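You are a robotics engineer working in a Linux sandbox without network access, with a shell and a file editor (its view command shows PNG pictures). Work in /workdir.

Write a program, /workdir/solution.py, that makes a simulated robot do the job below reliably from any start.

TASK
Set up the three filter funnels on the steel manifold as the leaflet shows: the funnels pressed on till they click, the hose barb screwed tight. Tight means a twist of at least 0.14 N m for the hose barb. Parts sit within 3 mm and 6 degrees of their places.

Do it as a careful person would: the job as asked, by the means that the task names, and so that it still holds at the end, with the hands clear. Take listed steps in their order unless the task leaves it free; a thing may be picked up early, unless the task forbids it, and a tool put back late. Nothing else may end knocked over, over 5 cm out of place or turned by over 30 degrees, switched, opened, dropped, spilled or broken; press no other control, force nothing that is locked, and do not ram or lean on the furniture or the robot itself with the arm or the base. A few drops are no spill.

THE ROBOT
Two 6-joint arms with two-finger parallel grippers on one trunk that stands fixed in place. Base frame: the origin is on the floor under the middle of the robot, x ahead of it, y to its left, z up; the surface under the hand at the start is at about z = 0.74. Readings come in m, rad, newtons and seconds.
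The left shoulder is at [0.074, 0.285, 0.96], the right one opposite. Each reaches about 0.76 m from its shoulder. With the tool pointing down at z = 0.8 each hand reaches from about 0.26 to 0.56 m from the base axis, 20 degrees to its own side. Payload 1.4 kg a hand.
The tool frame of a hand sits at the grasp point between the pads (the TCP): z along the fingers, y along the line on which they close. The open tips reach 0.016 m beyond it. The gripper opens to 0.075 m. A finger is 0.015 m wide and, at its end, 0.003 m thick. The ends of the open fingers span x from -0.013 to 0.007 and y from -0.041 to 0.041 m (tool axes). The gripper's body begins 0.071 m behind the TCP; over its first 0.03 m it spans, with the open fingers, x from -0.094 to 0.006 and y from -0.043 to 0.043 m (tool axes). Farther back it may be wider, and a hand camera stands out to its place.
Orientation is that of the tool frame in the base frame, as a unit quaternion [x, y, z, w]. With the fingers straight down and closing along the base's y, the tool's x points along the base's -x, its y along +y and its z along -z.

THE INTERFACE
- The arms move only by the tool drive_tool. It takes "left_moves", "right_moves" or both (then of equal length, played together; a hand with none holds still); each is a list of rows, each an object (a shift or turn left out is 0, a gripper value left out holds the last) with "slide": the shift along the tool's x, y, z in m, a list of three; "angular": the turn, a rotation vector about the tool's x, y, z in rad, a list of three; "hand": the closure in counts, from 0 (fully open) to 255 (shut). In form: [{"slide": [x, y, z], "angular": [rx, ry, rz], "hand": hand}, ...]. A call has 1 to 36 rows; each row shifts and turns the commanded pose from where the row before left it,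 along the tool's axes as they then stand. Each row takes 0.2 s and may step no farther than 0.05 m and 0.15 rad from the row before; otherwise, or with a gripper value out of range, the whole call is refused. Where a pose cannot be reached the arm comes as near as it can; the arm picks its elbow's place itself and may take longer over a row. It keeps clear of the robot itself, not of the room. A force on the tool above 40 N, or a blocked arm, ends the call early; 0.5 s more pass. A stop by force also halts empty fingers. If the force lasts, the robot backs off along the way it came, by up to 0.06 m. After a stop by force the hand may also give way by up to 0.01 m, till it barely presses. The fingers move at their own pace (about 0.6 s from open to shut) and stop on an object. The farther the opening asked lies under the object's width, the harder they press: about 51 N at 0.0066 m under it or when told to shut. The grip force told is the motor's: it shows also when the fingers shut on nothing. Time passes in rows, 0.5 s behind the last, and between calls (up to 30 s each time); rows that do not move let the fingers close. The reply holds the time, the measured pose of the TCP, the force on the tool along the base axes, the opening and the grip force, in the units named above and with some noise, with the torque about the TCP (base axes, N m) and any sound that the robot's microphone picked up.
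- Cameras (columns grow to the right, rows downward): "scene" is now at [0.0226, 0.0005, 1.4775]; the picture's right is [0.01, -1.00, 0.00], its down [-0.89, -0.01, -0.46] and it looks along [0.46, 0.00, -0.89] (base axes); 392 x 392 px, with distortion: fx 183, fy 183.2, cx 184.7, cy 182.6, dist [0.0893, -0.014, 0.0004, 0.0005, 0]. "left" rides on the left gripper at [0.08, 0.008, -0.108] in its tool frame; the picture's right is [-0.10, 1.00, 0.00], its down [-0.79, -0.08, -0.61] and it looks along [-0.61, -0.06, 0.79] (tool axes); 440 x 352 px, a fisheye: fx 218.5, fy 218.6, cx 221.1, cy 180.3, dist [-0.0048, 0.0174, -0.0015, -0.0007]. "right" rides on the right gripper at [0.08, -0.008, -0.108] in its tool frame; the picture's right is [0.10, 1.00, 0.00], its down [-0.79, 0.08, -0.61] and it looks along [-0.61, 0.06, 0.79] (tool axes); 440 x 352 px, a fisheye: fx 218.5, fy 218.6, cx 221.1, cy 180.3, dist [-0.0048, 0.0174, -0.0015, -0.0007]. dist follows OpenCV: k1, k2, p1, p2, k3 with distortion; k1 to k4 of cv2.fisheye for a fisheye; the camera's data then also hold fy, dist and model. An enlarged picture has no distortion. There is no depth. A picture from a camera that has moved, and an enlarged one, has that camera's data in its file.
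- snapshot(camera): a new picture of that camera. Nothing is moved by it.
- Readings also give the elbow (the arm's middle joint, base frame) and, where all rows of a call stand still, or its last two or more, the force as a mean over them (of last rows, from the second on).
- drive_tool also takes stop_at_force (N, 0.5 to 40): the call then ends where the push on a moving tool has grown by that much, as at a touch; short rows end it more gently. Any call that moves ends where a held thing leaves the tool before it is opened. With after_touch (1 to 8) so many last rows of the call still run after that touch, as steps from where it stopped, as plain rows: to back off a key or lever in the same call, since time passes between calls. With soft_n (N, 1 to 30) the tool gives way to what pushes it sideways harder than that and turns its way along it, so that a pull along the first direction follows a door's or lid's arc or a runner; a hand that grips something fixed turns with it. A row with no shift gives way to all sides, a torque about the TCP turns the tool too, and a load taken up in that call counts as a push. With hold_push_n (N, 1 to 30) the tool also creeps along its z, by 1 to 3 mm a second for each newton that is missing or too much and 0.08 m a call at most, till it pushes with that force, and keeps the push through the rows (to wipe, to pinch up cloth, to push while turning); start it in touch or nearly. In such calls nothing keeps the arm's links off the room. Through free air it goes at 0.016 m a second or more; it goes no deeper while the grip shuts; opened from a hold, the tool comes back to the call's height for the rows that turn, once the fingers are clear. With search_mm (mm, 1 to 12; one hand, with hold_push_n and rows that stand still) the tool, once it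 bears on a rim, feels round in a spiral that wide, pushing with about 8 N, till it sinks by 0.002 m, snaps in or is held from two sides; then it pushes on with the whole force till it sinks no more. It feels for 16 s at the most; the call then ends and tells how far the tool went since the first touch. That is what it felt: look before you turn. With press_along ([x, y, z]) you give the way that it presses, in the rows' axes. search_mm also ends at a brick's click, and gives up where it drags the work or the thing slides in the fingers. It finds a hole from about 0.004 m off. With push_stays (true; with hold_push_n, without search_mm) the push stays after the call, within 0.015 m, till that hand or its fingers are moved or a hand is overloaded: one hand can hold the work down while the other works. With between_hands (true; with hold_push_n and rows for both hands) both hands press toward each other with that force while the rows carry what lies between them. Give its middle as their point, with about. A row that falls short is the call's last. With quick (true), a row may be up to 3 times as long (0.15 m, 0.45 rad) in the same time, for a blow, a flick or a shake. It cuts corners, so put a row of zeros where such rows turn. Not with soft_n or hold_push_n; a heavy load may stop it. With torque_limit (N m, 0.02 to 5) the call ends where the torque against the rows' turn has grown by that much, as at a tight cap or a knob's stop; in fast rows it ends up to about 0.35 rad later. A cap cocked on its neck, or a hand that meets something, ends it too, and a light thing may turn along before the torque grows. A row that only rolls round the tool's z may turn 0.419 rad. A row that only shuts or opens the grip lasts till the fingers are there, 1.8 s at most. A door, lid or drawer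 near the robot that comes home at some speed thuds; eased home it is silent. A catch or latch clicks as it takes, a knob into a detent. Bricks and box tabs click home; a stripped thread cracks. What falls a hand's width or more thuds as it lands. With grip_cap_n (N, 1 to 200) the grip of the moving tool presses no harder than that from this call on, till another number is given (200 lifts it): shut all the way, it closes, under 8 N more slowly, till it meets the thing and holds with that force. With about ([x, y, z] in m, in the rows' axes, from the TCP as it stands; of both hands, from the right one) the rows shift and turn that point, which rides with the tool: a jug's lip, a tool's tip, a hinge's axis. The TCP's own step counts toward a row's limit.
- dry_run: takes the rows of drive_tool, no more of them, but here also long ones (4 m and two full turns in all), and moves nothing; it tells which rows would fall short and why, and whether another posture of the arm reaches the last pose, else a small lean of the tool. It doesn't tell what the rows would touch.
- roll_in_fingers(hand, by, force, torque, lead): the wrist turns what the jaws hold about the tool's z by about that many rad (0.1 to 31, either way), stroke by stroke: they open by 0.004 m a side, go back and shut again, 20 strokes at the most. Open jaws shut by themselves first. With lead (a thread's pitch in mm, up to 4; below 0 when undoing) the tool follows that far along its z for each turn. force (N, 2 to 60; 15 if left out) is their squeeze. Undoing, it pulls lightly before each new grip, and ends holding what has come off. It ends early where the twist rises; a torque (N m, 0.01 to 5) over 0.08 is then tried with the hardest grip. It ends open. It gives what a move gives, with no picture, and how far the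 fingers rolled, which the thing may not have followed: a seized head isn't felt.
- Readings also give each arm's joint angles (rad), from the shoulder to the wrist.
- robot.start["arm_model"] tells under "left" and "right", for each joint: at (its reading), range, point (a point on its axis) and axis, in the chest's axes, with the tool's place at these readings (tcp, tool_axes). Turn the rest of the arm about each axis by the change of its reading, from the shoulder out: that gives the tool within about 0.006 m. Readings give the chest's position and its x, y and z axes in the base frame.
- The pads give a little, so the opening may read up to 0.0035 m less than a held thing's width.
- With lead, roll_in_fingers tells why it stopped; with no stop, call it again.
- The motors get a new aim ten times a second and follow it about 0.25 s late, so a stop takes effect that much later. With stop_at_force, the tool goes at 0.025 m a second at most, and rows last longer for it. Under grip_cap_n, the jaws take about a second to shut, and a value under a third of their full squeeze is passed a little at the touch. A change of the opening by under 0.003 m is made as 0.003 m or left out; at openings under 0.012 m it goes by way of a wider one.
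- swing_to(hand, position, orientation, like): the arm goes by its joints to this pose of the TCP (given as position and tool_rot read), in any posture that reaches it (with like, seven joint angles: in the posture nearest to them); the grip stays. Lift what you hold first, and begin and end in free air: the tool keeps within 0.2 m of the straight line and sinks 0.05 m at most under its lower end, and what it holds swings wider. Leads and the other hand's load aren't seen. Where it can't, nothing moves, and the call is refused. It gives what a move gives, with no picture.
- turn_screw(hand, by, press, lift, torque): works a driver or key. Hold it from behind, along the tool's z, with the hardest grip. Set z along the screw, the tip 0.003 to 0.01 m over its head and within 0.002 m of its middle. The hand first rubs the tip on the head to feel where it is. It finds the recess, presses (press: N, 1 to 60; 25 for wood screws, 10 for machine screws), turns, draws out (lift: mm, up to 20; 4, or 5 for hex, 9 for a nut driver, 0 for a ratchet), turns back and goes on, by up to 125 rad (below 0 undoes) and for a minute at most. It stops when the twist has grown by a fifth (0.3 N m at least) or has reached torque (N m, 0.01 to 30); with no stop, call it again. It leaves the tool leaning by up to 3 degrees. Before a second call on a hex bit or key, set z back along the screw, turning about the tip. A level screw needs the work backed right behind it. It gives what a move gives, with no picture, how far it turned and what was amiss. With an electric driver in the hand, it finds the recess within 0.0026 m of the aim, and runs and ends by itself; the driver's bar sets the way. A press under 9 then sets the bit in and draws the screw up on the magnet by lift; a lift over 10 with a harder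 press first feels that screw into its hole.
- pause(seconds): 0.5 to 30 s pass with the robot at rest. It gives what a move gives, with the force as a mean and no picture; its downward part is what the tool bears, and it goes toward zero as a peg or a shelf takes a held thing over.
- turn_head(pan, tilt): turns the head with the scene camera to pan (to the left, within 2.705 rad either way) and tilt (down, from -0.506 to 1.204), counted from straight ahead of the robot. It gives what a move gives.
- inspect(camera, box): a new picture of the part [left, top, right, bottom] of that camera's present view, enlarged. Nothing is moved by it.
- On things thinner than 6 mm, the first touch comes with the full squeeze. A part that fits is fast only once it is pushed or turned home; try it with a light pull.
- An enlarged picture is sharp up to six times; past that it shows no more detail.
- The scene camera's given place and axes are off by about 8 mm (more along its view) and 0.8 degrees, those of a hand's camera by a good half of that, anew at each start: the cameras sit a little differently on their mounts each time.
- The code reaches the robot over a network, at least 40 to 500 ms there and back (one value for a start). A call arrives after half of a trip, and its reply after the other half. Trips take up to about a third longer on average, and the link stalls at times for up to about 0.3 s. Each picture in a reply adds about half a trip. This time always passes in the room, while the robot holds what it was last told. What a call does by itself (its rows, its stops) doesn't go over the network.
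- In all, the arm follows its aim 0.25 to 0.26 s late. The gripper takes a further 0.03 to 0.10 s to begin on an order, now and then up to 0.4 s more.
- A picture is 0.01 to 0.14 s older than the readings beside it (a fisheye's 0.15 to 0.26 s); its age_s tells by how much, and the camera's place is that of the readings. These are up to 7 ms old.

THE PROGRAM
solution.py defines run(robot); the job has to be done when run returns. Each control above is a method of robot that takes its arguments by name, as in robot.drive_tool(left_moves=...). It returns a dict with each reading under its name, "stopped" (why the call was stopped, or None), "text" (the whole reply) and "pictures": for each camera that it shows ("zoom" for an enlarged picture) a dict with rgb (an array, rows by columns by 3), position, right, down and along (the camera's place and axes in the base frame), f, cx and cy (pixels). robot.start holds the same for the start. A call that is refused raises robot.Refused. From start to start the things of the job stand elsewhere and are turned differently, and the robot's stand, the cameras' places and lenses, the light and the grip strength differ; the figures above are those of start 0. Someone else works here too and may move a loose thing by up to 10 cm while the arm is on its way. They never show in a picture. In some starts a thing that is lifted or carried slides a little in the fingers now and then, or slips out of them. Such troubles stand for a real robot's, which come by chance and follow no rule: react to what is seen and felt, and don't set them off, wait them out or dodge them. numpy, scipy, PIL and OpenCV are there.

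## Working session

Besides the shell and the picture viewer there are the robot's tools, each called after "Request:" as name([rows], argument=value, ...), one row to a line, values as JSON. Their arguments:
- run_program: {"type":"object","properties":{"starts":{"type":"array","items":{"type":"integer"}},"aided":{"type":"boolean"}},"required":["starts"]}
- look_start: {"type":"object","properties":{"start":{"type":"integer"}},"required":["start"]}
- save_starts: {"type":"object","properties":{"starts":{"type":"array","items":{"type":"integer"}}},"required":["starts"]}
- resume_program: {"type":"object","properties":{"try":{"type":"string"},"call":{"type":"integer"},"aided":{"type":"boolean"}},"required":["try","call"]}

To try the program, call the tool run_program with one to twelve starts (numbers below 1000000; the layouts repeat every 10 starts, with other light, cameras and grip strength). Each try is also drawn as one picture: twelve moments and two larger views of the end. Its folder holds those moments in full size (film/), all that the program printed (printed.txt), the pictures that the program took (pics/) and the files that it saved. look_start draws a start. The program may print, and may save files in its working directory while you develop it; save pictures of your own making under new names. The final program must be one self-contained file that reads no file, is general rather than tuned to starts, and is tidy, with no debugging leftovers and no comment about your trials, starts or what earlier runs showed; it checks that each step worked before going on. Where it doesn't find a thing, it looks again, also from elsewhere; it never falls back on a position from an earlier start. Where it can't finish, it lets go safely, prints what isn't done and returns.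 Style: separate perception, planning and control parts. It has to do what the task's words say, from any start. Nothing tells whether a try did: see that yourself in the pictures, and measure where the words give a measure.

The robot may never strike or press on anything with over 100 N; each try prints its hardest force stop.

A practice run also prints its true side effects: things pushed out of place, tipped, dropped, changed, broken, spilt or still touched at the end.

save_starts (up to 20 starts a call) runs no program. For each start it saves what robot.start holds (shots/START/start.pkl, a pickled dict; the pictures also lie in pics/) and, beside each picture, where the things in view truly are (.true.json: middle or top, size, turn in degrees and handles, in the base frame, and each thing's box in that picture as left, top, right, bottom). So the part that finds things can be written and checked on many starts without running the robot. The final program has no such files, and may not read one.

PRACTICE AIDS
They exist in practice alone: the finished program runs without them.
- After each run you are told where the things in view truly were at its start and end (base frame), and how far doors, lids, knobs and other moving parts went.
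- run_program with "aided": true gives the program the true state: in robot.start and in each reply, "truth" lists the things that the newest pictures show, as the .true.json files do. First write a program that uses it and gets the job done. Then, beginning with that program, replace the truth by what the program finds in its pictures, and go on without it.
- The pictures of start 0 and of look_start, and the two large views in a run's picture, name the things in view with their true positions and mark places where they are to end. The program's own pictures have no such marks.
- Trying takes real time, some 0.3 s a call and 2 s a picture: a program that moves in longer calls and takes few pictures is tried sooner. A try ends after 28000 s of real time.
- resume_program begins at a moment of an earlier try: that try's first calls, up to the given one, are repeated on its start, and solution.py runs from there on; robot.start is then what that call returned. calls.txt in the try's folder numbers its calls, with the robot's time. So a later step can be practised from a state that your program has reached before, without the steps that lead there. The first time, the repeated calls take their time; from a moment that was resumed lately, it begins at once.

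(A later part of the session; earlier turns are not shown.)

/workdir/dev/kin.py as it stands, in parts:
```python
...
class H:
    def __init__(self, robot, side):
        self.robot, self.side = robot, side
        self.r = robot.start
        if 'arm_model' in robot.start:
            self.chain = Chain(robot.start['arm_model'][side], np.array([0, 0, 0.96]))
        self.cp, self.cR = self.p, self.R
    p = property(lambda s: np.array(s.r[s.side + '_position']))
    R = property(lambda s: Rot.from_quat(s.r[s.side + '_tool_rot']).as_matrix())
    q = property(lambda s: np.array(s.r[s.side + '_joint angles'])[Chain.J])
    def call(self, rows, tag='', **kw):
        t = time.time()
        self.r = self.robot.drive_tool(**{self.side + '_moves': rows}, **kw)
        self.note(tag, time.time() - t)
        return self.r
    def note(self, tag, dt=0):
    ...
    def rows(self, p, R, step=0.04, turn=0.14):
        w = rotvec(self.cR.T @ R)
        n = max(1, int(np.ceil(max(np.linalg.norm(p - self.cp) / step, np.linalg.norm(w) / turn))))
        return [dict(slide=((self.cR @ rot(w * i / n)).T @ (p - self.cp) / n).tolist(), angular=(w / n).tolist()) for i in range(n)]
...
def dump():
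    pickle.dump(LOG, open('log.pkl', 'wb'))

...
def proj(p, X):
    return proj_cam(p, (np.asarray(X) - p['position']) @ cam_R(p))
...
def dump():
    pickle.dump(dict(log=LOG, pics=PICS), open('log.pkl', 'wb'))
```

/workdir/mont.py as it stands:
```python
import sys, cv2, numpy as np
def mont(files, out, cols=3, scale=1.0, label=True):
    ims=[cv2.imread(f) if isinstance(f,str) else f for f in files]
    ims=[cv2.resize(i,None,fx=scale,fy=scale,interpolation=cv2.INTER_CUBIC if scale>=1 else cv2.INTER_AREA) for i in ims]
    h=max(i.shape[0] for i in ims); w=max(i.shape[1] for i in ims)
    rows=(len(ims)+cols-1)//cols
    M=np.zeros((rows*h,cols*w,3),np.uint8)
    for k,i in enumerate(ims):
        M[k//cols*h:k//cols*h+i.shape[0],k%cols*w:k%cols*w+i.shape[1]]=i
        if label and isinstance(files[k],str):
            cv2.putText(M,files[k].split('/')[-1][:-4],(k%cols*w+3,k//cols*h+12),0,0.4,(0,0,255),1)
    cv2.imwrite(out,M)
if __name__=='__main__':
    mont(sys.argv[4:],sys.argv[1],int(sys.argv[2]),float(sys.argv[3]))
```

Request:
run_program(starts=[4], aided=true)

```text
start 4: the program ran to its end; ended at 33 s after 49 calls; force stops 0; side effects: none; picture: runs/005_start4/film.png
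truly, at the start (base frame, m): filter base middle [0.579, -0.238, 0.769], turned -3.0 degrees; filter support middle [0.287, 0.09, 0.757], turned -77.0 degrees; funnel lid middle [0.492, 0.225, 0.76], turned -90.0 degrees; filter base middle [0.399, -0.263, 0.769], turned -90.0 degrees; filter support middle [0.271, 0.024, 0.757], turned 82.0 degrees; funnel lid middle [0.348, 0.372, 0.758], turned -2.0 degrees; filter base middle [0.27, -0.228, 0.769], turned -110.0 degrees; filter support middle [0.386, -0.181, 0.757], turned -101.0 degrees; funnel lid middle [0.267, 0.282, 0.76], turned 30.0 degrees; filter funnel middle [0.503, -0.441, 0.768], turned -153.0 degrees; filter funnel middle [0.409, -0.369, 0.776], turned -121.0 degrees; filter funnel middle [0.268, -0.334, 0.775], turned -80.0 degrees; hose barb middle [0.432, 0.37, 0.753], turned 19.0 degrees; steel manifold middle [0.477, -0.02, 0.778], turned -90.0 degrees; blue work board middle [0.427, -0.02, 0.75], turned -90.0 degrees
truly, at the end (base frame, m): filter base middle [0.579, -0.238, 0.769], turned -3.0 degrees; filter support middle [0.287, 0.09, 0.757], turned -77.0 degrees; funnel lid middle [0.492, 0.225, 0.76], turned -90.0 degrees; filter base middle [0.399, -0.263, 0.769], turned -90.0 degrees; filter support middle [0.271, 0.024, 0.757], turned 82.0 degrees; funnel lid middle [0.348, 0.372, 0.758], turned -2.0 degrees; filter base middle [0.27, -0.228, 0.769], turned -110.0 degrees; filter support middle [0.386, -0.181, 0.757], turned -101.0 degrees; funnel lid middle [0.267, 0.282, 0.76], turned 30.0 degrees; filter funnel middle [0.503, -0.441, 0.768], turned -153.0 degrees; filter funnel middle [0.409, -0.369, 0.776], turned -121.0 degrees; filter funnel middle [0.268, -0.334,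 0.775], turned -80.0 degrees; hose barb middle [0.432, 0.37, 0.753], turned 19.0 degrees; blue work board middle [0.427, -0.02, 0.75], turned -90.0 degrees; steel manifold middle [0.477, -0.02, 0.778], turned -90.0 degrees
a r t3.6 dt0.9 [ 0.3328 -0.2501  0.8551] err [ 2.8 -0.1  5.1] [ 0.1 -0.1  0.6] F [-0.2, -0.6, 0.4] w 0.0751 
a r t4.4 dt0.4 [ 0.3554 -0.269   0.8368] err [-4.6  1.   1.8] [-0.3  0.7  0.1] F [-0.5, 0.1, -0.3] w 0.0751 
a r t6.9 dt0.8 [ 0.3791 -0.0787  0.8522] err [-0.9  1.3  2.2] [-0.1  0.1  0.5] F [-1.3, -1.7, 0.3] w 0.0751 
a r t7.9 dt0.5 [ 0.3996 -0.0809  0.8116] err [-0.4 -0.9  1.6] [-0.4  0.2  0.1] F [0.0, -0.9, 0.7] w 0.0751 
a r t11.6 dt1.6 [ 0.3692 -0.0495  0.8304] err [-0.8  0.5  0.4] [-0.1 -0.2  0. ] F [-1.5, -0.1, -0.3] w 0.0751 
a r t15.1 dt1.5 [ 0.2981 -0.1992  0.9507] err [-1.9  0.8  0.7] [0.2 0.1 0.6] F [-1.1, -0.6, -0.6] w 0.0751 
a l t17.1 dt0.9 [0.3797 0.2723 0.8723] err [-0.3  2.3  2.3] [ 0.1 -0.1 -0.3] F [1.2, 0.7, 0.0] w 0.0751 
a l t18.3 dt0.8 [0.4266 0.2264 0.8185] err [-3.4  1.4 -1.5] [ 0.3  0.3 -0.4] F [-0.8, 0.9, -0.1] w 0.0751 
a l t20.8 dt1.0 [0.4196 0.3582 0.84  ] err [-0.4 -1.8  0. ] [ 0.  -0.2  0. ] F [-2.3, 0.2, 0.1] w 0.0751 
a l t22.6 dt0.8 [0.3303 0.3019 0.9497] err [ 0.3  1.9 -0.3] [-0.1 -0.3  0. ] F [1.2, 0.4, -0.5] w 0.0751 
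a l t25.8 dt1.7 [0.2987 0.0042 0.9979] err [-1.3  4.2 -2.1] [0.7 0.5 0.6] F [-1.3, 0.6, -0.8] w 0.0751 
a r t29.1 dt1.5 [ 0.3022 -0.1996  0.9511] err [2.2 0.4 1.1] [ 0.2 -0.3  0.6] F [1.1, -0.2, 0.5] w 0.0751 
 r t30.7 dt0.5 [ 0.3018 -0.2     0.951 ] err [1.8 0.  1. ] [ 0.1 -0.1  0.3] F [-0.1, -0.1, 0.1] w 0.037 
 r t32.4 dt0.7 [ 0.301  -0.2002  0.951 ] err [ 1.  -0.2  1. ] [ 0.1 -0.1  0.3] F [0.3, -0.6, -0.4] w 0.0
```

```bash
cd /workdir; python3 mont.py tmp/a.png 4 0.9 $(ls runs/005_start4/pics/*.png | sed -n 14,29p); python3 mont.py tmp/b.png 3 1 $(ls runs/005_start4/pics/*.png | sed -n '30,40p')
```

```text
(no output)
```

View /workdir/tmp/a.png

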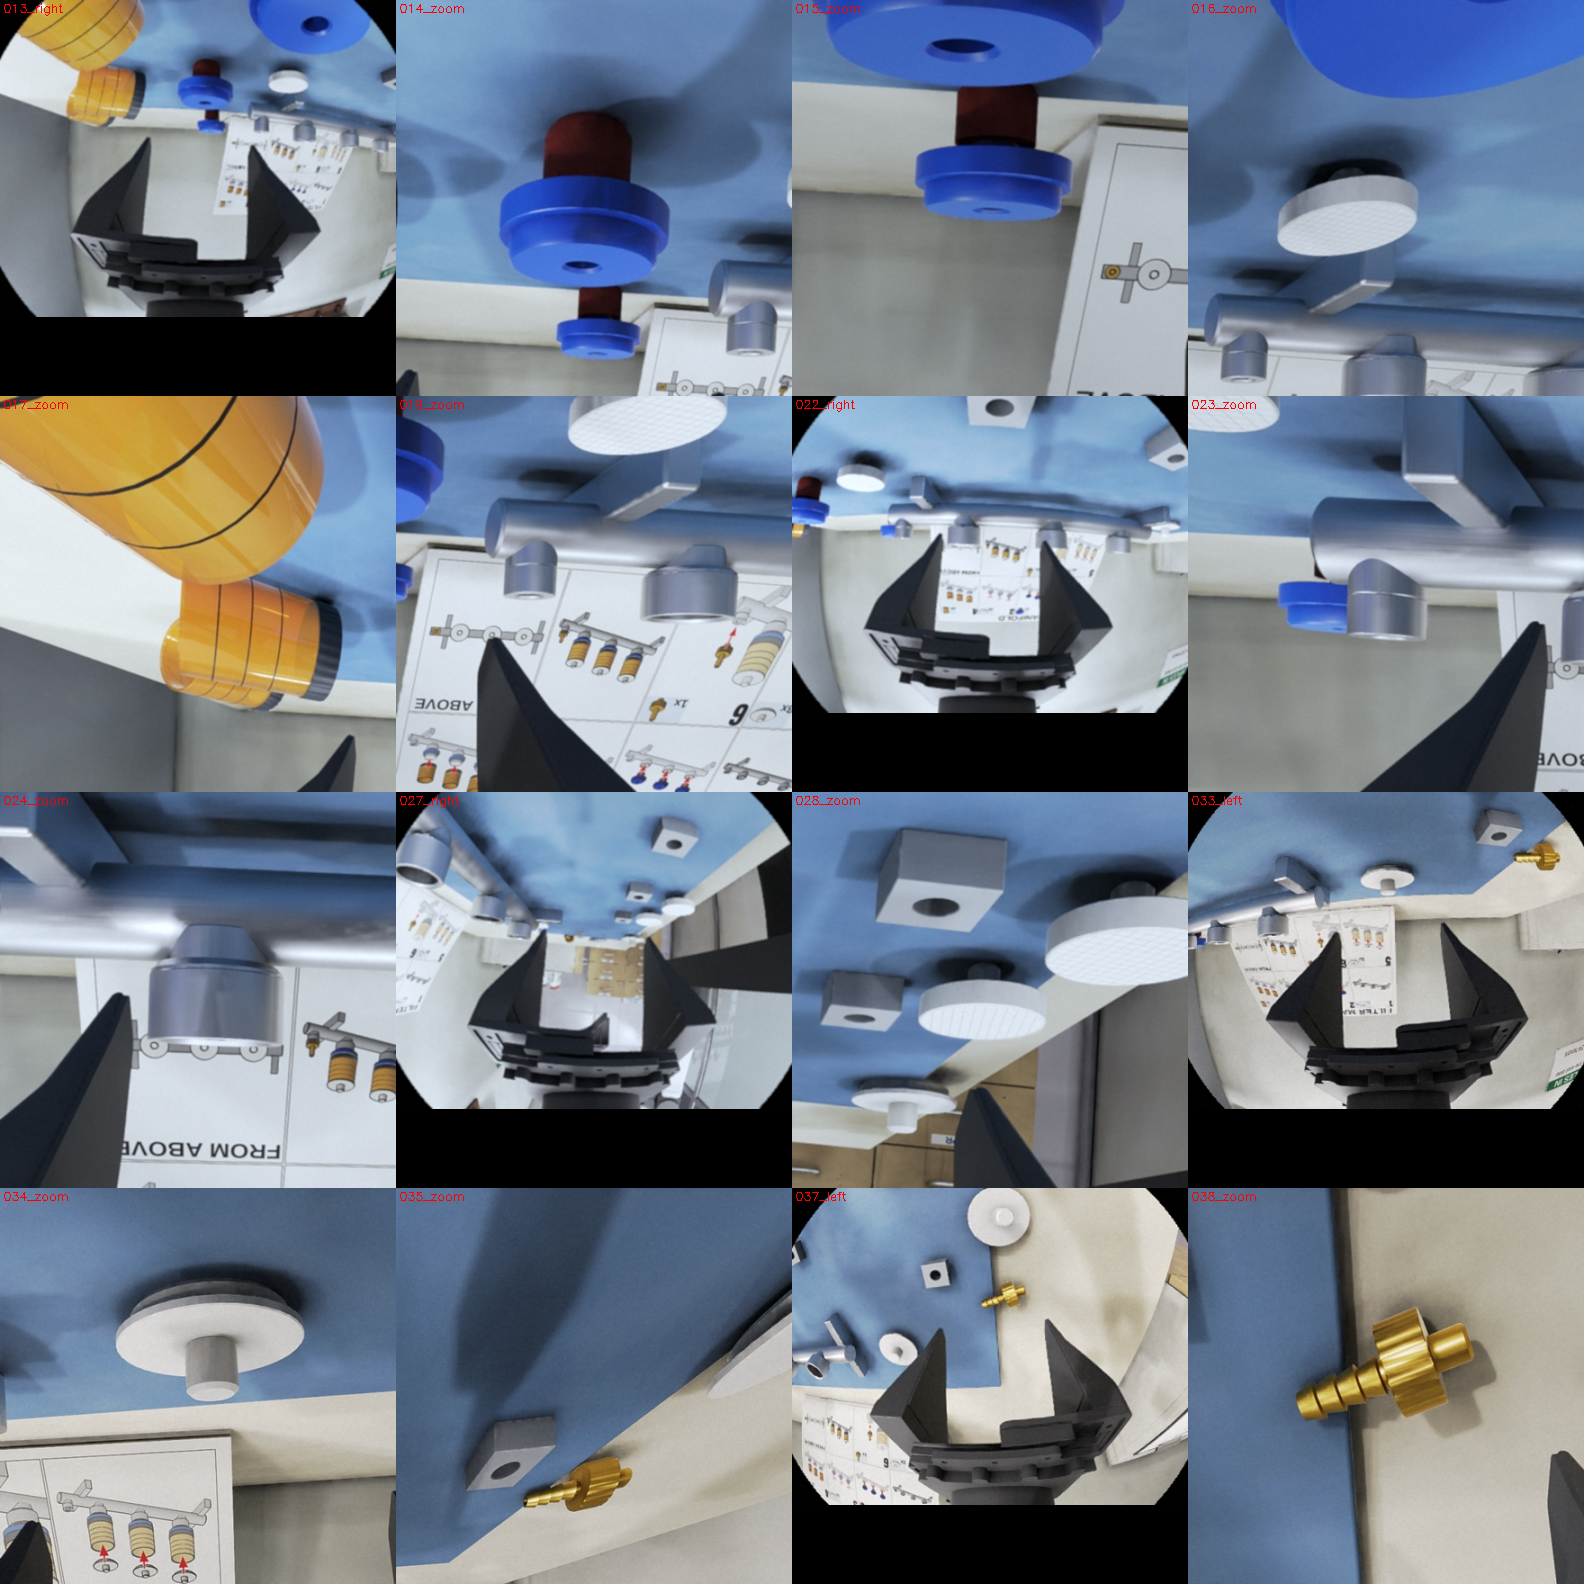

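View /workdir/tmp/b.png

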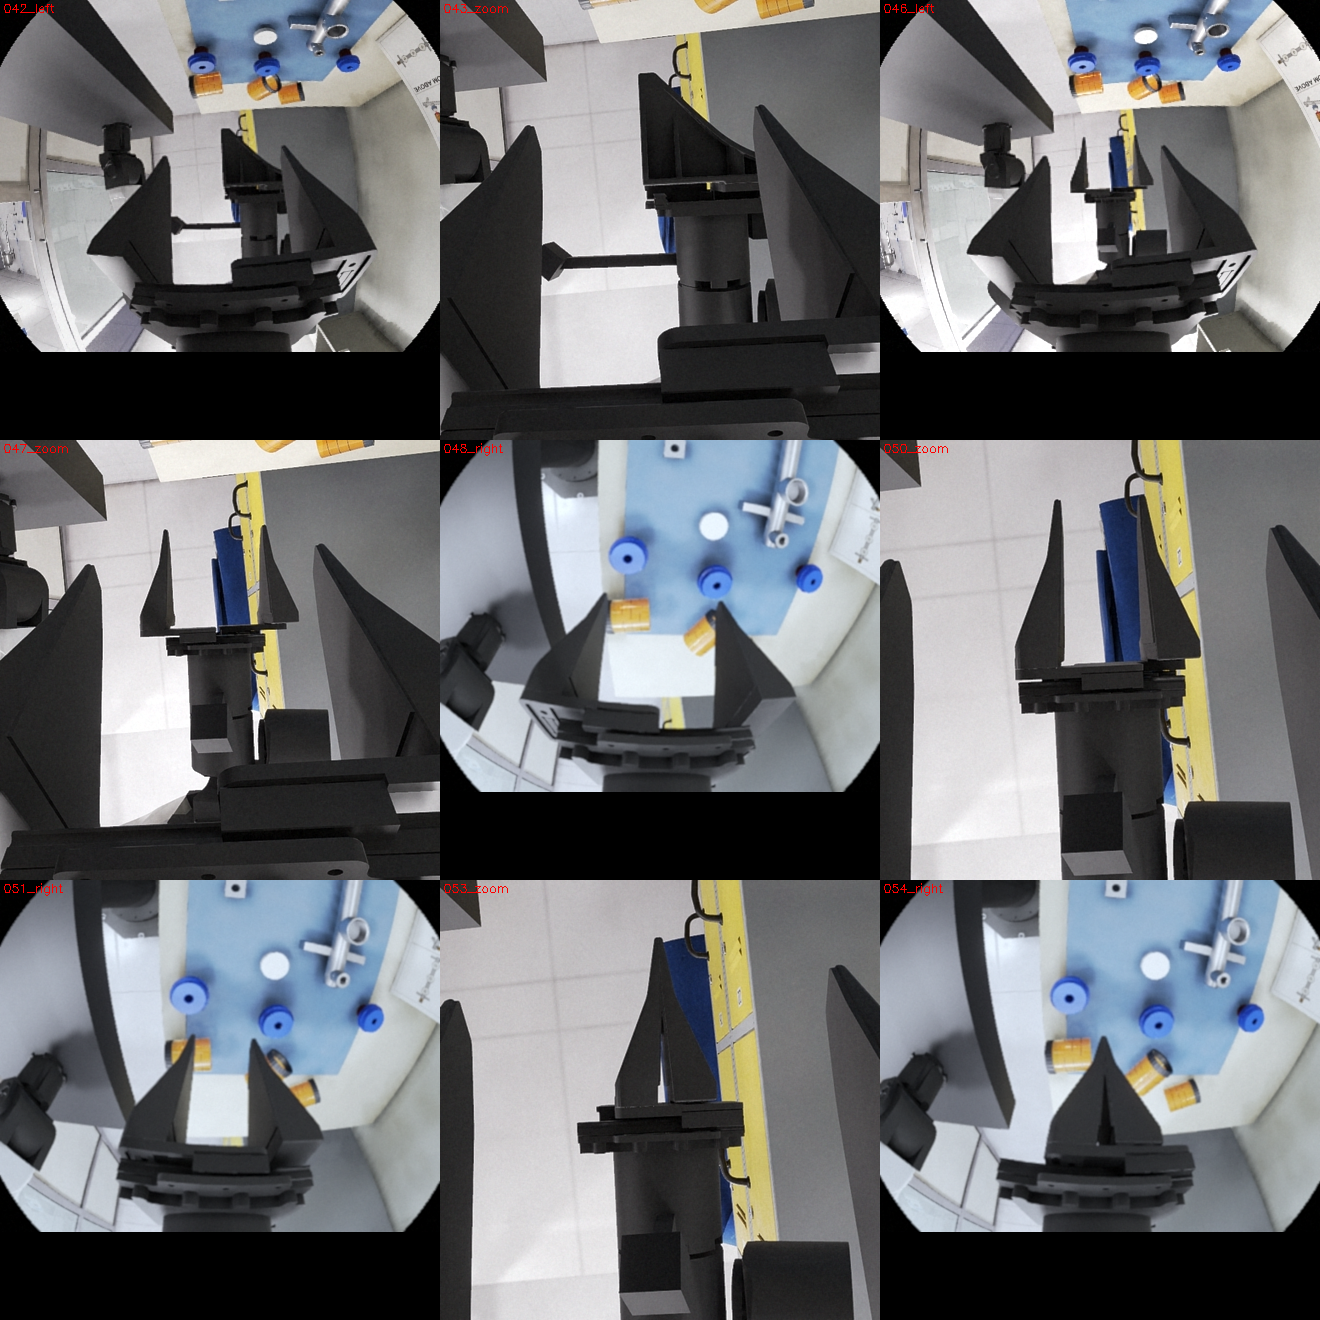

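```bash
cd /workdir; cat > dev/m1.py <<'E'
exec(open('dev/kin.py').read())
D=pickle.load(open('runs/005_start4/log.pkl','rb'))
P=D['pics']
def ortho(z,x0,x1,y0,y1,s):
    xs=np.arange(x1,x0,-s); ys=np.arange(y1,y0,-s)
    G=np.stack(np.broadcast_arrays(xs[:,None],ys[None,:],z),-1)
    out=np.zeros(G.shape[:2]+(3,),np.uint8); best=np.full(G.shape[:2],1e9)
    for p in P[:10]:
        u=proj(p,G).astype(np.float32); im=cv2.remap(p['rgb'],u[...,0],u[...,1],cv2.INTER_CUBIC)
        d=np.abs(u-196).max(-1); m=d<best; out[m]=im[m]; best[m]=d[m]
    out=np.ascontiguousarray(out[:,:,::-1])
    for y in np.arange(np.ceil(y0*50)/50,y1,0.02):
        c=int(round((y1-y)/s)); cv2.line(out,(c,0),(c,8),(0,0,255)); cv2.putText(out,'%d'%round(y*100),(c-8,20),0,0.35,(0,0,255))
    for x in np.arange(np.ceil(x0*50)/50,x1,0.02):
        c=int(round((x1-x)/s)); cv2.line(out,(0,c),(8,c),(0,0,255)); cv2.putText(out,'%d'%round(x*100),(10,c+4),0,0.35,(0,0,255))
    return out
a=ortho(0.761,0.22,0.62,-0.44,0.40,0.0006); b=ortho(0.808,0.40,0.54,-0.23,0.19,0.0003)
w=min(a.shape[1],b.shape[1]);print(a.shape,b.shape)
cv2.imwrite('tmp/a.png',np.vstack([a[:,:w],b[:,:w]]))
for i,p in enumerate(P): print(i,p['cam'],p['tag'],p['f'],p['cx'],p['cy'],p['rgb'].shape)
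E
python3 dev/m1.py
```

```text
(667, 1401, 3) (467, 1401, 3)
0 scene scene 1322.0 -422.3 -44.5 (392, 392, 3)
1 scene scene 1209.5 -82.4 -18.3 (392, 392, 3)
2 scene scene 1200.2 197.4 -17.0 (392, 392, 3)
3 scene scene 1209.5 477.5 -18.3 (392, 392, 3)
4 scene scene 1319.8 809.0 -35.8 (392, 392, 3)
5 scene scene 1433.6 -393.9 251.6 (392, 392, 3)
6 scene scene 1344.8 -80.4 248.5 (392, 392, 3)
7 scene scene 1300.0 197.5 250.7 (392, 392, 3)
8 scene scene 1333.4 469.5 252.1 (392, 392, 3)
9 scene scene 1465.9 798.6 257.4 (392, 392, 3)
10 right  218.5 221.1 180.3 (352, 440, 3)
11 right base 625.5 181.5 492.5 (440, 440, 3)
12 right base 1163.3 143.0 419.9 (440, 440, 3)
13 right support 577.6 -135.3 514.7 (440, 440, 3)
14 right funnel 374.2 488.1 425.5 (440, 440, 3)
15 right port 656.9 -75.7 327.6 (440, 440, 3)
16 right  218.5 221.1 180.3 (352, 440, 3)
17 right port 765.2 589.5 351.0 (440, 440, 3)
18 right cup 863.4 361.5 336.3 (440, 440, 3)
19 right  218.5 221.1 180.3 (352, 440, 3)
20 right support 953.8 -60.9 415.4 (440, 440, 3)
21 left  218.5 221.1 180.3 (352, 440, 3)
22 left lid 727.2 228.1 453.9 (440, 440, 3)
23 left barb 229.4 -52.2 491.8 (440, 440, 3)
24 left  218.5 221.1 180.3 (352, 440, 3)
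25 left barb 848.7 162.3 432.8 (440, 440, 3)
26 left  218.5 221.1 180.3 (352, 440, 3)
27 left grip 411.7 197.7 172.8 (440, 440, 3)
28 left  218.5 221.1 180.3 (352, 440, 3)
29 left grip 411.7 197.7 171.8 (440, 440, 3)
30 right  218.5 221.1 180.3 (352, 440, 3)
31 left grip 689.6 193.2 199.3 (440, 440, 3)
32 right  218.5 221.1 180.3 (352, 440, 3)
33 left grip 689.6 193.2 199.3 (440, 440, 3)
34 right  218.5 221.1 180.3 (352, 440, 3)
```

View /workdir/tmp/a.png

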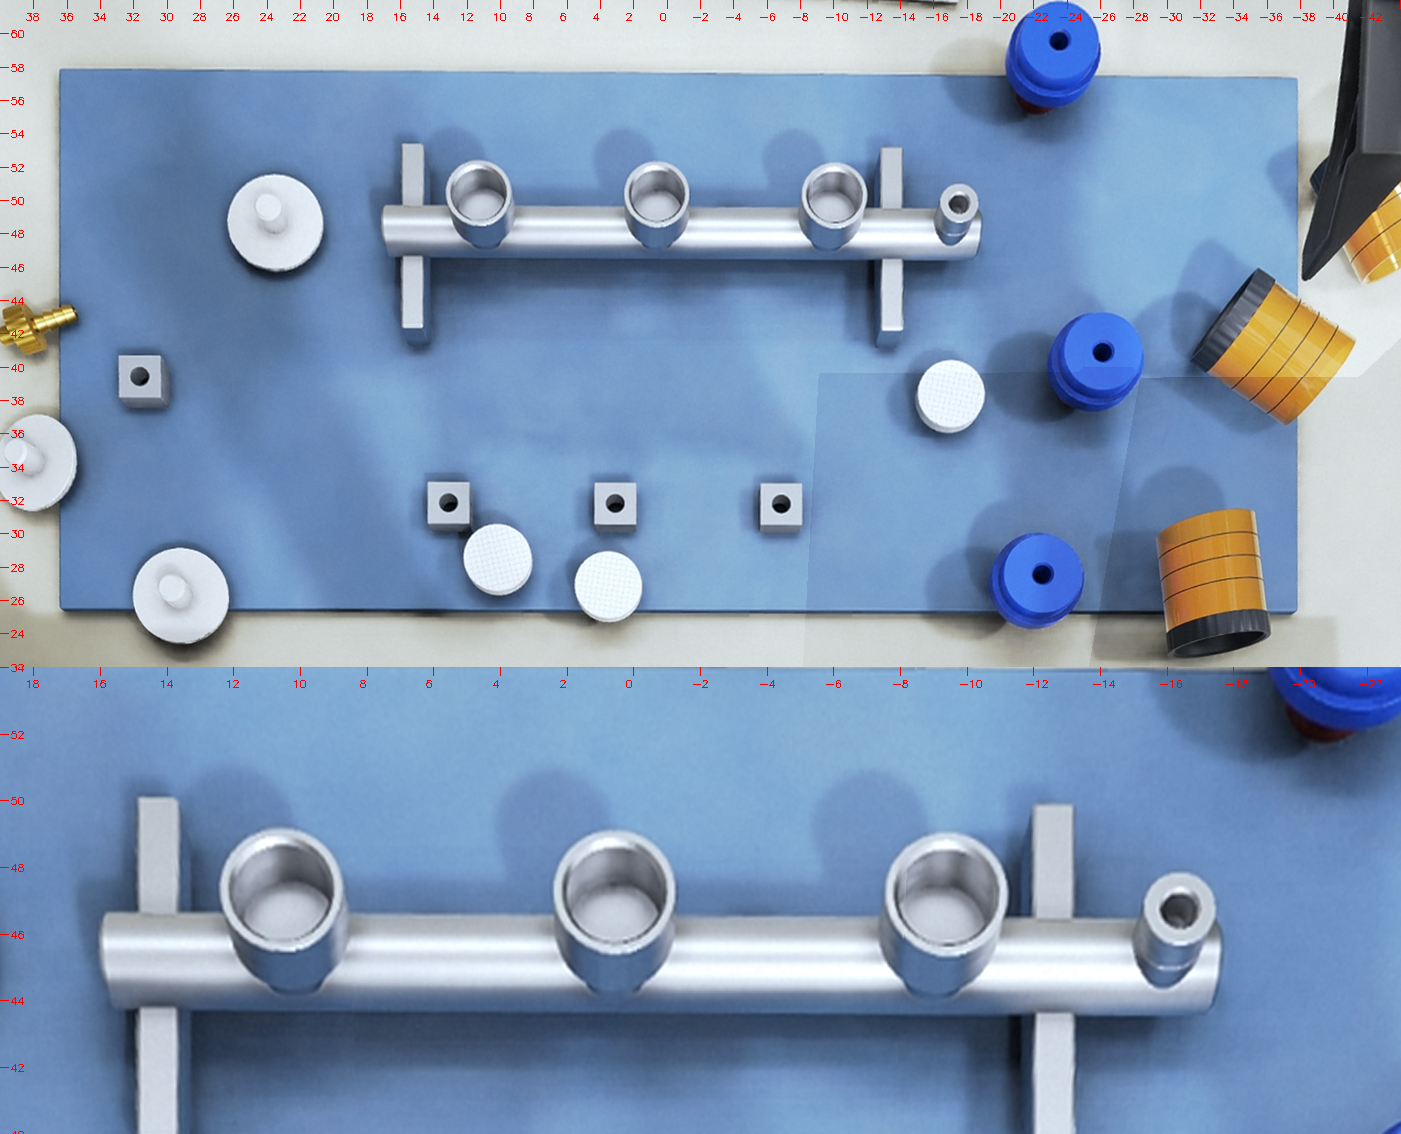

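```bash
cd /workdir; mkdir -p src; cat > src/a_geom.py <<'E'
"""Sets up three filter funnels and a hose barb on a steel manifold."""
import itertools

import cv2
import numpy as np
from scipy.spatial.transform import Rotation

# ----------------------------------------------------------------------------
# Geometry
# ----------------------------------------------------------------------------
MM = 0.001
DEG = np.pi / 180
EX, EY, UP = np.eye(3)
norm = np.linalg.norm


def unit(v):
    v = np.asarray(v, float)
    return v / (norm(v, axis=-1, keepdims=True) + 1e-12)


def rot(w):
    return cv2.Rodrigues(np.asarray(w, float))[0]


def rotvec(R):
    w = 0.5 * np.array([R[2, 1] - R[1, 2], R[0, 2] - R[2, 0], R[1, 0] - R[0, 1]])
    sin, cos = norm(w), 0.5 * (R[0, 0] + R[1, 1] + R[2, 2] - 1)
    if cos < -0.9:
        return Rotation.from_matrix(R).as_rotvec()
    return w * (np.arctan2(sin, cos) / sin if sin > 1e-9 else 1.0)


def frame(p=(0, 0, 0), R=np.eye(3)):
    T = np.eye(4)
    T[:3, :3], T[:3, 3] = R, p
    return T


def inv(T):
    return frame(-T[:3, 3] @ T[:3, :3], T[:3, :3].T)


def carry(T, points):
    return np.asarray(points) @ T[:3, :3].T + T[:3, 3]


def twist(x):
    """The frame made by the shift x[:3] and the rotation vector x[3:]."""
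    return frame(x[:3], rot(x[3:]))


def untwist(T):
    return np.concatenate([T[:3, 3], rotvec(T[:3, :3])])


def shifted(T, d):
    return frame(T[:3, 3] + d, T[:3, :3])


def turned(T, w, about):
    """T turned by the rotation vector w round a point."""
    R = rot(w)
    return frame(about + R @ (T[:3, 3] - about), R @ T[:3, :3])


def swing(a, b):
    """The least rotation vector that takes direction a to direction b."""
    w = np.cross(a, b)
    if norm(w) < 1e-9:
        w = np.cross(a, EX if abs(a[0]) < 0.9 else EY)
    return unit(w) * angle(a, b)


def angle(a, b):
    return np.arctan2(norm(np.cross(a, b)), np.dot(a, b))


def axis_frame(p, axis):
    return frame(p, rot(swing(UP, axis)))


def heading(yaw):
    return np.array([np.cos(yaw), np.sin(yaw), 0.0])


def level(v):
    return np.array([v[0], v[1], 0.0])


def wrap(a):
    return (a + np.pi) % (2 * np.pi) - np.pi


class Shape:
    """A body made of cylinders and boxes, with the edges that a camera sees on it."""

    def __init__(self):
        self.cylinders, self.boxes, self.rings, self.lines, self.sides = [], [], [], [], []

    def ring(self, z, r, at=np.eye(4)):
        self.rings.append((at, z * MM, r * MM))
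        return self

    def cylinder(self, z0, z1, r, at=np.eye(4), bevel=(0, 0), ends=(True, True)):
        """Adds a cylinder along the z axis of `at`; measures in mm."""
        self.cylinders.append((at, (z0 + bevel[0]) * MM, (z1 - bevel[1]) * MM, r * MM))
        self.sides.append(self.cylinders[-1])
        for z, cut, inward, drawn in zip((z0, z1), bevel, (1, -1), ends):
            if drawn:
                self.ring(z + inward * cut, r, at)
                if cut:
                    self.ring(z, r - cut, at)
        return self

    def box(self, low, high, top_only=False):
        """Adds a box between two corners; measures in mm."""
        low, high = np.array(low) * MM, np.array(high) * MM
        self.boxes.append((low, high))
        for a, b in itertools.combinations(itertools.product((0, 1), repeat=3), 2):
            if np.abs(np.subtract(a, b)).sum() == 1 and a[2] + b[2] >= (2 if top_only else 1):
                self.lines.append((np.where(a, high, low), np.where(b, high, low)))
        return self

    def edges(self, eye, step):
        """Points and tangents on the creases, and on the outline as seen from eye."""
        points, tangents, lines = [], [], list(self.lines)
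        for at, z, r in self.rings:
            a = np.linspace(0, 2 * np.pi, int(np.clip(2 * np.pi * r / step, 10, 90)), endpoint=False)
            c, s = np.cos(a)[:, None], np.sin(a)[:, None]
            points.append(at[:3, 3] + z * at[:3, 2] + r * (c * at[:3, 0] + s * at[:3, 1]))
            tangents.append(c * at[:3, 1] - s * at[:3, 0])
        for at, z0, z1, r in self.sides:
            e = (eye - at[:3, 3]) @ at[:3, :3]
            d = np.hypot(e[0], e[1])
            if d > r * 1.05:
                for a in np.arctan2(e[1], e[0]) + np.arccos(r / d) * np.array([-1, 1]):
                    lines.append(carry(at, [r * heading(a) + z * UP for z in (z0, z1)]))
        for a, b in lines:
            n = int(np.clip(norm(b - a) / step, 2, 60))
            points.append(a + (np.arange(n)[:, None] + 0.5) / n * (b - a))
            tangents.append(np.tile(unit(b - a), (n, 1)))
        return np.vstack(points), np.vstack(tangents)

    def hides(self, eye, points, grow):
        """Which points lie behind this body, grown by `grow`, as seen from eye."""
        hidden = np.zeros(len(points), bool)
        for at, z0, z1, r in self.cylinders:
            e = (eye - at[:3, 3]) @ at[:3, :3]
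            d = (points - eye) @ at[:3, :3] + 1e-12
            a = d[:, 0] ** 2 + d[:, 1] ** 2
            b = d[:, :2] @ e[:2]
            disc = b * b - a * (e[:2] @ e[:2] - (r + grow) ** 2)
            root = np.sqrt(np.maximum(disc, 0))
            t0, t1 = (z0 - grow - e[2]) / d[:, 2], (z1 + grow - e[2]) / d[:, 2]
            enter = np.maximum((-b - root) / a, np.minimum(t0, t1))
            leave = np.minimum((-b + root) / a, np.maximum(t0, t1))
            hidden |= (disc > 0) & (np.maximum(enter, 0) < np.minimum(leave, 1))
        for low, high in self.boxes:
            d = points - eye + 1e-12
            t0, t1 = (low - grow - eye) / d, (high + grow - eye) / d
            enter, leave = np.minimum(t0, t1).max(1), np.maximum(t0, t1).min(1)
            hidden |= np.maximum(enter, 0) < np.minimum(leave, 1)
        return hidden

    def distance(self, points):
        """Signed distance of each point from the body."""
        best = np.full(points.shape[:-1], np.inf)
        gaps = [np.maximum(low - points, points - high) for low, high in self.boxes]
        for at, z0, z1, r in self.cylinders:
            p = (points - at[:3, 3]) @ at[:3, :3]
            gaps.append(np.stack([np.hypot(p[..., 0], p[..., 1]) - r,
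                                  np.maximum(z0 - p[..., 2], p[..., 2] - z1)], -1))
        for g in gaps:
            best = np.minimum(best, norm(np.maximum(g, 0), axis=-1) + np.minimum(g.max(-1), 0))
        return best


class Picture:
    """One picture with its lens; points are given in the camera's own frame."""

    def __init__(self, data):
        self.rgb = np.ascontiguousarray(data["rgb"])
        self.size = np.array(self.rgb.shape[1::-1])
        self.f = np.array([data["f"], data.get("fy", data["f"])])
        self.centre = np.array([data["cx"], data["cy"]])
        self.model, self.dist = data.get("model"), data.get("dist")
        axes = np.array([data["right"], data["down"], data["along"]]).T
        self.told = frame(data["position"], Rotation.from_matrix(axes).as_matrix())
        self._slopes = None

    def project(self, X):
        if self.model == "fisheye":
            r = np.hypot(X[..., 0], X[..., 1]) + 1e-12
            t = np.arctan2(r, X[..., 2])
            bend = np.polyval([*self.dist[3::-1], 1], np.minimum(t * t, 2.0))
            xy = X[..., :2] * (t * bend / r)[..., None]
        else:
            xy = X[..., :2] / np.maximum(X[..., 2:], 1e-4)
            if self.model:
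                k1, k2, p1, p2, k3 = self.dist
                r2 = np.minimum((xy * xy).sum(-1, keepdims=True), 4.0)
                lean = np.array([p2, p1])
                xy = xy * (np.polyval([k3, k2, k1, 1], r2) + 2 * (xy @ lean)[..., None]) + r2 * lean
        return xy * self.f + self.centre

    def shows(self, u, margin=3):
        inside = ((u > margin) & (u < self.size - 1 - margin)).all(-1)
        if self.model == "fisheye":
            inside &= norm((u - self.centre) / self.f, axis=-1) < 1.0
        return inside

    def slopes(self):
        """Colour gradients (brightness and two colour differences) along columns and rows."""
        if self._slopes is None:
            mix = np.float32([[0.3, 0.45, 0.25], [0.7, -0.7, 0], [0.35, 0.35, -0.7]])
            im = cv2.GaussianBlur(cv2.transform(self.rgb.astype(np.float32), mix), (0, 0), 0.7)
            self._slopes = [cv2.Sobel(im, -1, *d, scale=0.125) for d in ((1, 0), (0, 1))]
            power = (self._slopes[0] ** 2 + self._slopes[1] ** 2).sum(-1)[::3, ::3]
            self.grain = max(0.5, float(np.sqrt(np.percentile(power, 40))))
        return self._slopes

    def edge_profiles(self, u, normals, reach):
        """Edge strength at whole-pixel steps along each normal."""
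        at = (u[:, None] + np.arange(-reach, reach + 1)[:, None] * normals[:, None]).astype(np.float32)
        gx, gy = (cv2.remap(g, at, None, cv2.INTER_LINEAR) for g in self.slopes())
        nx, ny = normals[:, :1, None], normals[:, 1:, None]
        across, along = norm(gx * nx + gy * ny, axis=-1), norm(gy * nx - gx * ny, axis=-1)
        return across, along

    def edge_peaks(self, u, normals, reach):
        """Offsets along each normal at which an edge may lie, and their merit from 0 to 1."""
        across, along = self.edge_profiles(u, normals, reach + 1)
        before, mid, after = across[:, :-2], across[:, 1:-1], across[:, 2:]
        peak = (mid > before) & (mid >= after)
        offsets = np.arange(-reach, reach + 1) + peak * 0.5 * (after - before) / np.maximum(2 * mid - before - after, 1e-6)
        clean = np.maximum(mid - 1.5 * along[:, 1:-1] - 0.7 * self.grain, 0)
        return offsets, peak * clean / (clean + 2 * self.grain + 1)
E
cat > dev/m2.py <<'E'
exec(open('src/a_geom.py').read())
import pickle, json, os
from scipy.optimize import least_squares
from mont import mont
S=dict(tube_r=13,tube_z=24,tube_a=165,tube_b=-185,foot_a=143,foot_b=-133,foot_w=6,foot_h=22,cup_r=18,cup_z0=41,cup_in=14.5,port_y=-170,port_r=10,port_z=52,port_in=5.5,
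 hx=-100,hy=35,hd=100,bx=-28,by=325,hw=12.5,hr=5.5,hr2=5.5,
 b_sr=13,b_z1=25,b_z2=35,b_r2=22,b_hr=6,s_z=10,s_r=5,f_z=12,f_r=27,f_in=25,f_g1=27,f_g2=40,f_g3=53,f_in0=23,l_z0=7,l_z1=10,l_r0=24,l_kr=7,k_z0=10,k_z1=22,k_r0=5,k_r1=4.3)
if os.path.exists('dev/S.json'): S.update(json.load(open('dev/S.json')))
def shapes(S):
    g=type('g',(),S)
    m=Shape().cylinder(g.tube_b,g.tube_a,g.tube_r,axis_frame([0,0,g.tube_z*MM],EY))
    for y in (g.foot_a,g.foot_b): m.box([-55,y-g.foot_w,0],[55,y+g.foot_w,g.foot_h])
    for y in (-.1,0,.1): m.cylinder(g.cup_z0,60,g.cup_r,frame([0,y,0])).ring(60,g.cup_in,frame([0,y,0]))
    m.cylinder(36,g.port_z,g.port_r,frame([0,g.port_y*MM,0]),ends=(0,1)).ring(g.port_z,g.port_in,frame([0,g.port_y*MM,0]))
    b=Shape().box([-165,-380,-8],[165,380,0],True)
    for i,(x,y) in enumerate([(g.hx,g.hy-g.hd),(g.hx,g.hy),(g.hx,g.hy+g.hd),(g.bx,g.by)]):
        b.box([x-g.hw,y-g.hw,0],[x+g.hw,y+g.hw,13]).ring(13,g.hr if i<3 else g.hr2,frame([x*MM,y*MM,0]))
    return {'steel manifold':m,'blue work board':b,
     'filter base':Shape().cylinder(0,g.b_z1,g.b_sr,bevel=(2,0),ends=(1,0)).cylinder(g.b_z1,g.b_z2,27).cylinder(g.b_z2,43,g.b_r2).ring(43,g.b_hr),
     'filter support':Shape().cylinder(0,g.s_z,g.s_r,ends=(0,0)).cylinder(g.s_z,19,20),
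     'filter funnel':Shape().cylinder(0,g.f_z,28).cylinder(g.f_z,70,g.f_r,ends=(0,1)).ring(70,g.f_in).ring(0,g.f_in0),
     'funnel lid':Shape().cylinder(2,g.l_z0,g.l_r0,ends=(0,0)).cylinder(g.l_z0,g.l_z1,28.5).cylinder(g.l_z1,25,g.l_kr,bevel=(0,1.5)),
     'hose barb':Shape().cylinder(0,g.k_z0,g.k_r0,ends=(1,0),bevel=(1,0)).cylinder(g.k_z0,g.k_z1,13).cylinder(g.k_z1,48,g.k_r1,ends=(0,1))}
def sample(shp,T,C,pic,step):
    eye=carry(inv(T),C[:3,3]); return shp.edges(eye,step)
def draw(pic,C,things,SH,sc=2):
    im=cv2.resize(pic.rgb[:,:,::-1],None,fx=sc,fy=sc,interpolation=cv2.INTER_CUBIC)
    for n,T in things:
        X,_=sample(SH[n],T,C,pic,0.002); W=carry(T,X); ok=np.ones(len(X),bool)
        for n2,T2 in things: ok&=~SH[n2].hides(carry(inv(T2),C[:3,3]),carry(inv(T2),W),-0.0002)
        Xc=carry(inv(C),W); u=pic.project(Xc); ok&=pic.shows(u)&(Xc[:,2]>0)
        for v in u[ok]: cv2.circle(im,tuple(np.int32(((v+.5)*sc-.5)*8)),6,(0,0,255),-1,cv2.LINE_AA,3)
    return im
if __name__=='__main__':
    D=pickle.load(open('runs/005_start4/log.pkl','rb')); P=D['pics']
    print(D['log'][0]['truth'])
E
PYTHONPATH=. python3 dev/m2.py | cut -c1-900
```

```text
Traceback (most recent call last):
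  File "/workdir/dev/m2.py", line 1, in <module>
    exec(open('src/a_geom.py').read())
    ~~~~^^^^^^^^^^^^^^^^^^^^^^^^^^^^^^
  File "<string>", line 4, in <module>
ModuleNotFoundError: No module named 'cv2'
```

```bash
cd /workdir; sed -i 's/^from mont import mont/import sys; sys.path.append("."); from mont import mont/' dev/m2.py; python3 - <<'E'
s=open('dev/m2.py').read()
s=s[:s.index("if __name__")]
s+='''
def visible(pic,C,things,SH,px=5):
    out=[]
    for k,(n,T) in enumerate(things):
        d=max(0.1,norm(T[:3,3]-C[:3,3])); X,t=sample(SH[n],T,C,pic,px*d/pic.f[0]); W=carry(T,X)
        Xc=carry(inv(C),W); u=pic.project(Xc); ok=pic.shows(u)&(Xc[:,2]>0.02)
        if not ok.any(): continue
        for n2,T2 in things: ok[ok]=~SH[n2].hides(carry(inv(T2),C[:3,3]),carry(inv(T2),W[ok]),-0.0002)
        if ok.sum()<5: continue
        tt=unit(pic.project(carry(inv(C)@T,X+t*1e-4))-u)
        out.append(dict(k=k,X=X[ok],Xc=Xc[ok],u=u[ok],n=np.c_[-tt[ok,1],tt[ok,0]],ok=ok,step=px*d/pic.f[0]))
    return out
def jac(pic,Xc,n):
    u=pic.project(Xc); g=np.stack([((pic.project(Xc+e*1e-5)-u)*n).sum(1)/1e-5 for e in np.eye(3)],1)
    return np.c_[g,np.cross(Xc,g)]
def omaps(pic,blur):
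    gx,gy=pic.slopes(); M=[]
    for a in np.arange(8)*np.pi/8:
        c,s=np.float32(np.cos(a)),np.float32(np.sin(a))
        e=np.maximum(norm(gx*c+gy*s,axis=-1)-1.5*norm(gy*c-gx*s,axis=-1)-pic.grain,0); e=e/(e+2*pic.grain+2)
        M.append(cv2.GaussianBlur(e,(0,0),blur))
    return M
def shift_search(M,u,n,R):
    Mp=[np.pad(m,R+2) for m in M]; sc=np.zeros((2*R+1,2*R+1),np.float32)
    b=np.round(np.arctan2(n[:,1],n[:,0])*8/np.pi).astype(int)%8
    for (x,y),k in zip(np.round(u).astype(int)+2,b): sc+=Mp[k][y:y+2*R+1,x:x+2*R+1]
    i=np.unravel_index(sc.argmax(),sc.shape); return np.array(i[::-1])-R, sc.max()/len(u)
def align(pics,C,things,SH,coarse=0,sp=0.01,sr=0.05):
    if coarse:
        pic=pics[0]; M=omaps(pic,1.5); best=(0,)
        for a in np.arange(-6,7,1.5)*DEG:
            C1=C@twist([0,0,0,0,0,a])
            for R in (coarse,5):
                V=visible(pic,C1,things,SH)
                d,s=shift_search(M,np.vstack([v['u'] for v in V]),np.vstack([v['n'] for v in V]),R)
                C1=C1@twist([0,0,0,d[1]/pic.f[0],-d[0]/pic.f[0],0])
            if s>best[0]: best=(s,C1)
        C=best[1]
    C0=C
    for reach,sig in ((12,(6,4,3)),(8,(4,3,2)),(5,(2,1.5,1)),(3,(1,.7,.5))):
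        A,O,Wt=[],[],[]
        for pic in pics:
            for v in visible(pic,C,things,SH):
                o,w=pic.edge_peaks(v['u'],v['n'],reach); A.append(jac(pic,v['Xc'],v['n'])); O.append(o); Wt.append(w)
        A,O,Wt=map(np.vstack,(A,O,Wt)); x=np.zeros(6); L=np.diag([sp**-2]*3+[sr**-2]*3); x0=untwist(inv(C0)@C)
        for s in np.repeat(sig,3):
            w=Wt*np.exp(-.5*((O-(A@x)[:,None])/s)**2); i=w.argmax(1); r=np.arange(len(i)); w,o=w[r,i],O[r,i]
            H=A.T@(A*w[:,None])/s**2*0.2; x=np.linalg.solve(H+L,A.T@(w*o)/s**2*0.2+L@x0)
        C=C@inv(twist(x))
    return C,(w>0.15).mean(),H
def things_of(truth,ax={}):
    out=[]
    for t in truth:
        n=t['name']; c=np.array(t['centre'])
        if 'leaflet' in n: continue
        if 'board' in n or 'manifold' in n: out.append((n,frame([c[0],c[1],0.748],rot([0,0,(t['yaw']+90)*DEG]))))
        elif t['tilt']==0: out.append((n,frame([c[0],c[1],t['foot_top_z'][0]])))
        elif t['yaw'] in ax:
            a=heading(ax[t['yaw']]*DEG)*np.sin(t['tilt']*DEG)+UP*np.cos(t['tilt']*DEG); out.append((n,axis_frame(c-a*t['size'][2]/2,a)))
    return out
'''
open('dev/m2.py','w').write(s)
E
cat > dev/m3.py <<'E'
exec(open('dev/m2.py').read())
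D=pickle.load(open('runs/005_start4/log.pkl','rb')); P=[Picture(p) for p in D['pics']]
SH=shapes(S); th=things_of(D['log'][0]['truth'],{-121:-121,-80:10,19:-71})
groups=[[7,0,1,2,3,4,5,6,8,9],[10,11,12,13,14,15],[16,17,18],[19,20],[21,22,23],[24,25],[30]]
Cs=[];ims=[]
for g in groups:
    C,s,H=align([P[g[0]]],P[g[0]].told,th,SH,35)
    C,s,H=align([P[i] for i in g],C,th,SH); Cs.append(C)
    print(g,s,np.round((C[:3,3]-P[g[0]].told[:3,3])*1000,1),np.round(rotvec(C[:3,:3]@P[g[0]].told[:3,:3].T)/DEG,2))
    for i in g:
        if i in (7,9,10,11,15,16,18,20,21,22,25,30): ims.append(draw(P[i],C,th,SH,1))
mont(ims,'tmp/a.png',4)
pickle.dump((groups,Cs),open('tmp/Cs.pkl','wb'))
E
python3 dev/m3.py
```

```text
[7, 0, 1, 2, 3, 4, 5, 6, 8, 9] 0.18528838116466984 [ 9.3 -3.8  5.6] [-1.59  0.53 -0.39]
[10, 11, 12, 13, 14, 15] 0.2784582132564842 [-4.5  3.5 -2.8] [ 1.79 -3.57 -1.15]
[16, 17, 18] 0.2593390804597701 [-2.3  1.  -4.4] [ 2.76 -2.96 -0.69]
[19, 20] 0.3675400291120815 [-0.3 -1.3 -3.5] [ 1.61 -0.06 -1.34]
[21, 22, 23] 0.340080971659919 [-1.4 -6.4  8.4] [-1.75 -2.75  1.16]
[24, 25] 0.3255395683453237 [ 1.7 -1.1  1.5] [-0.18 -2.96  0.69]
[30] 0.5159663865546219 [-3.9  5.4 -1. ] [-0.86 -3.34 -1.85]
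```

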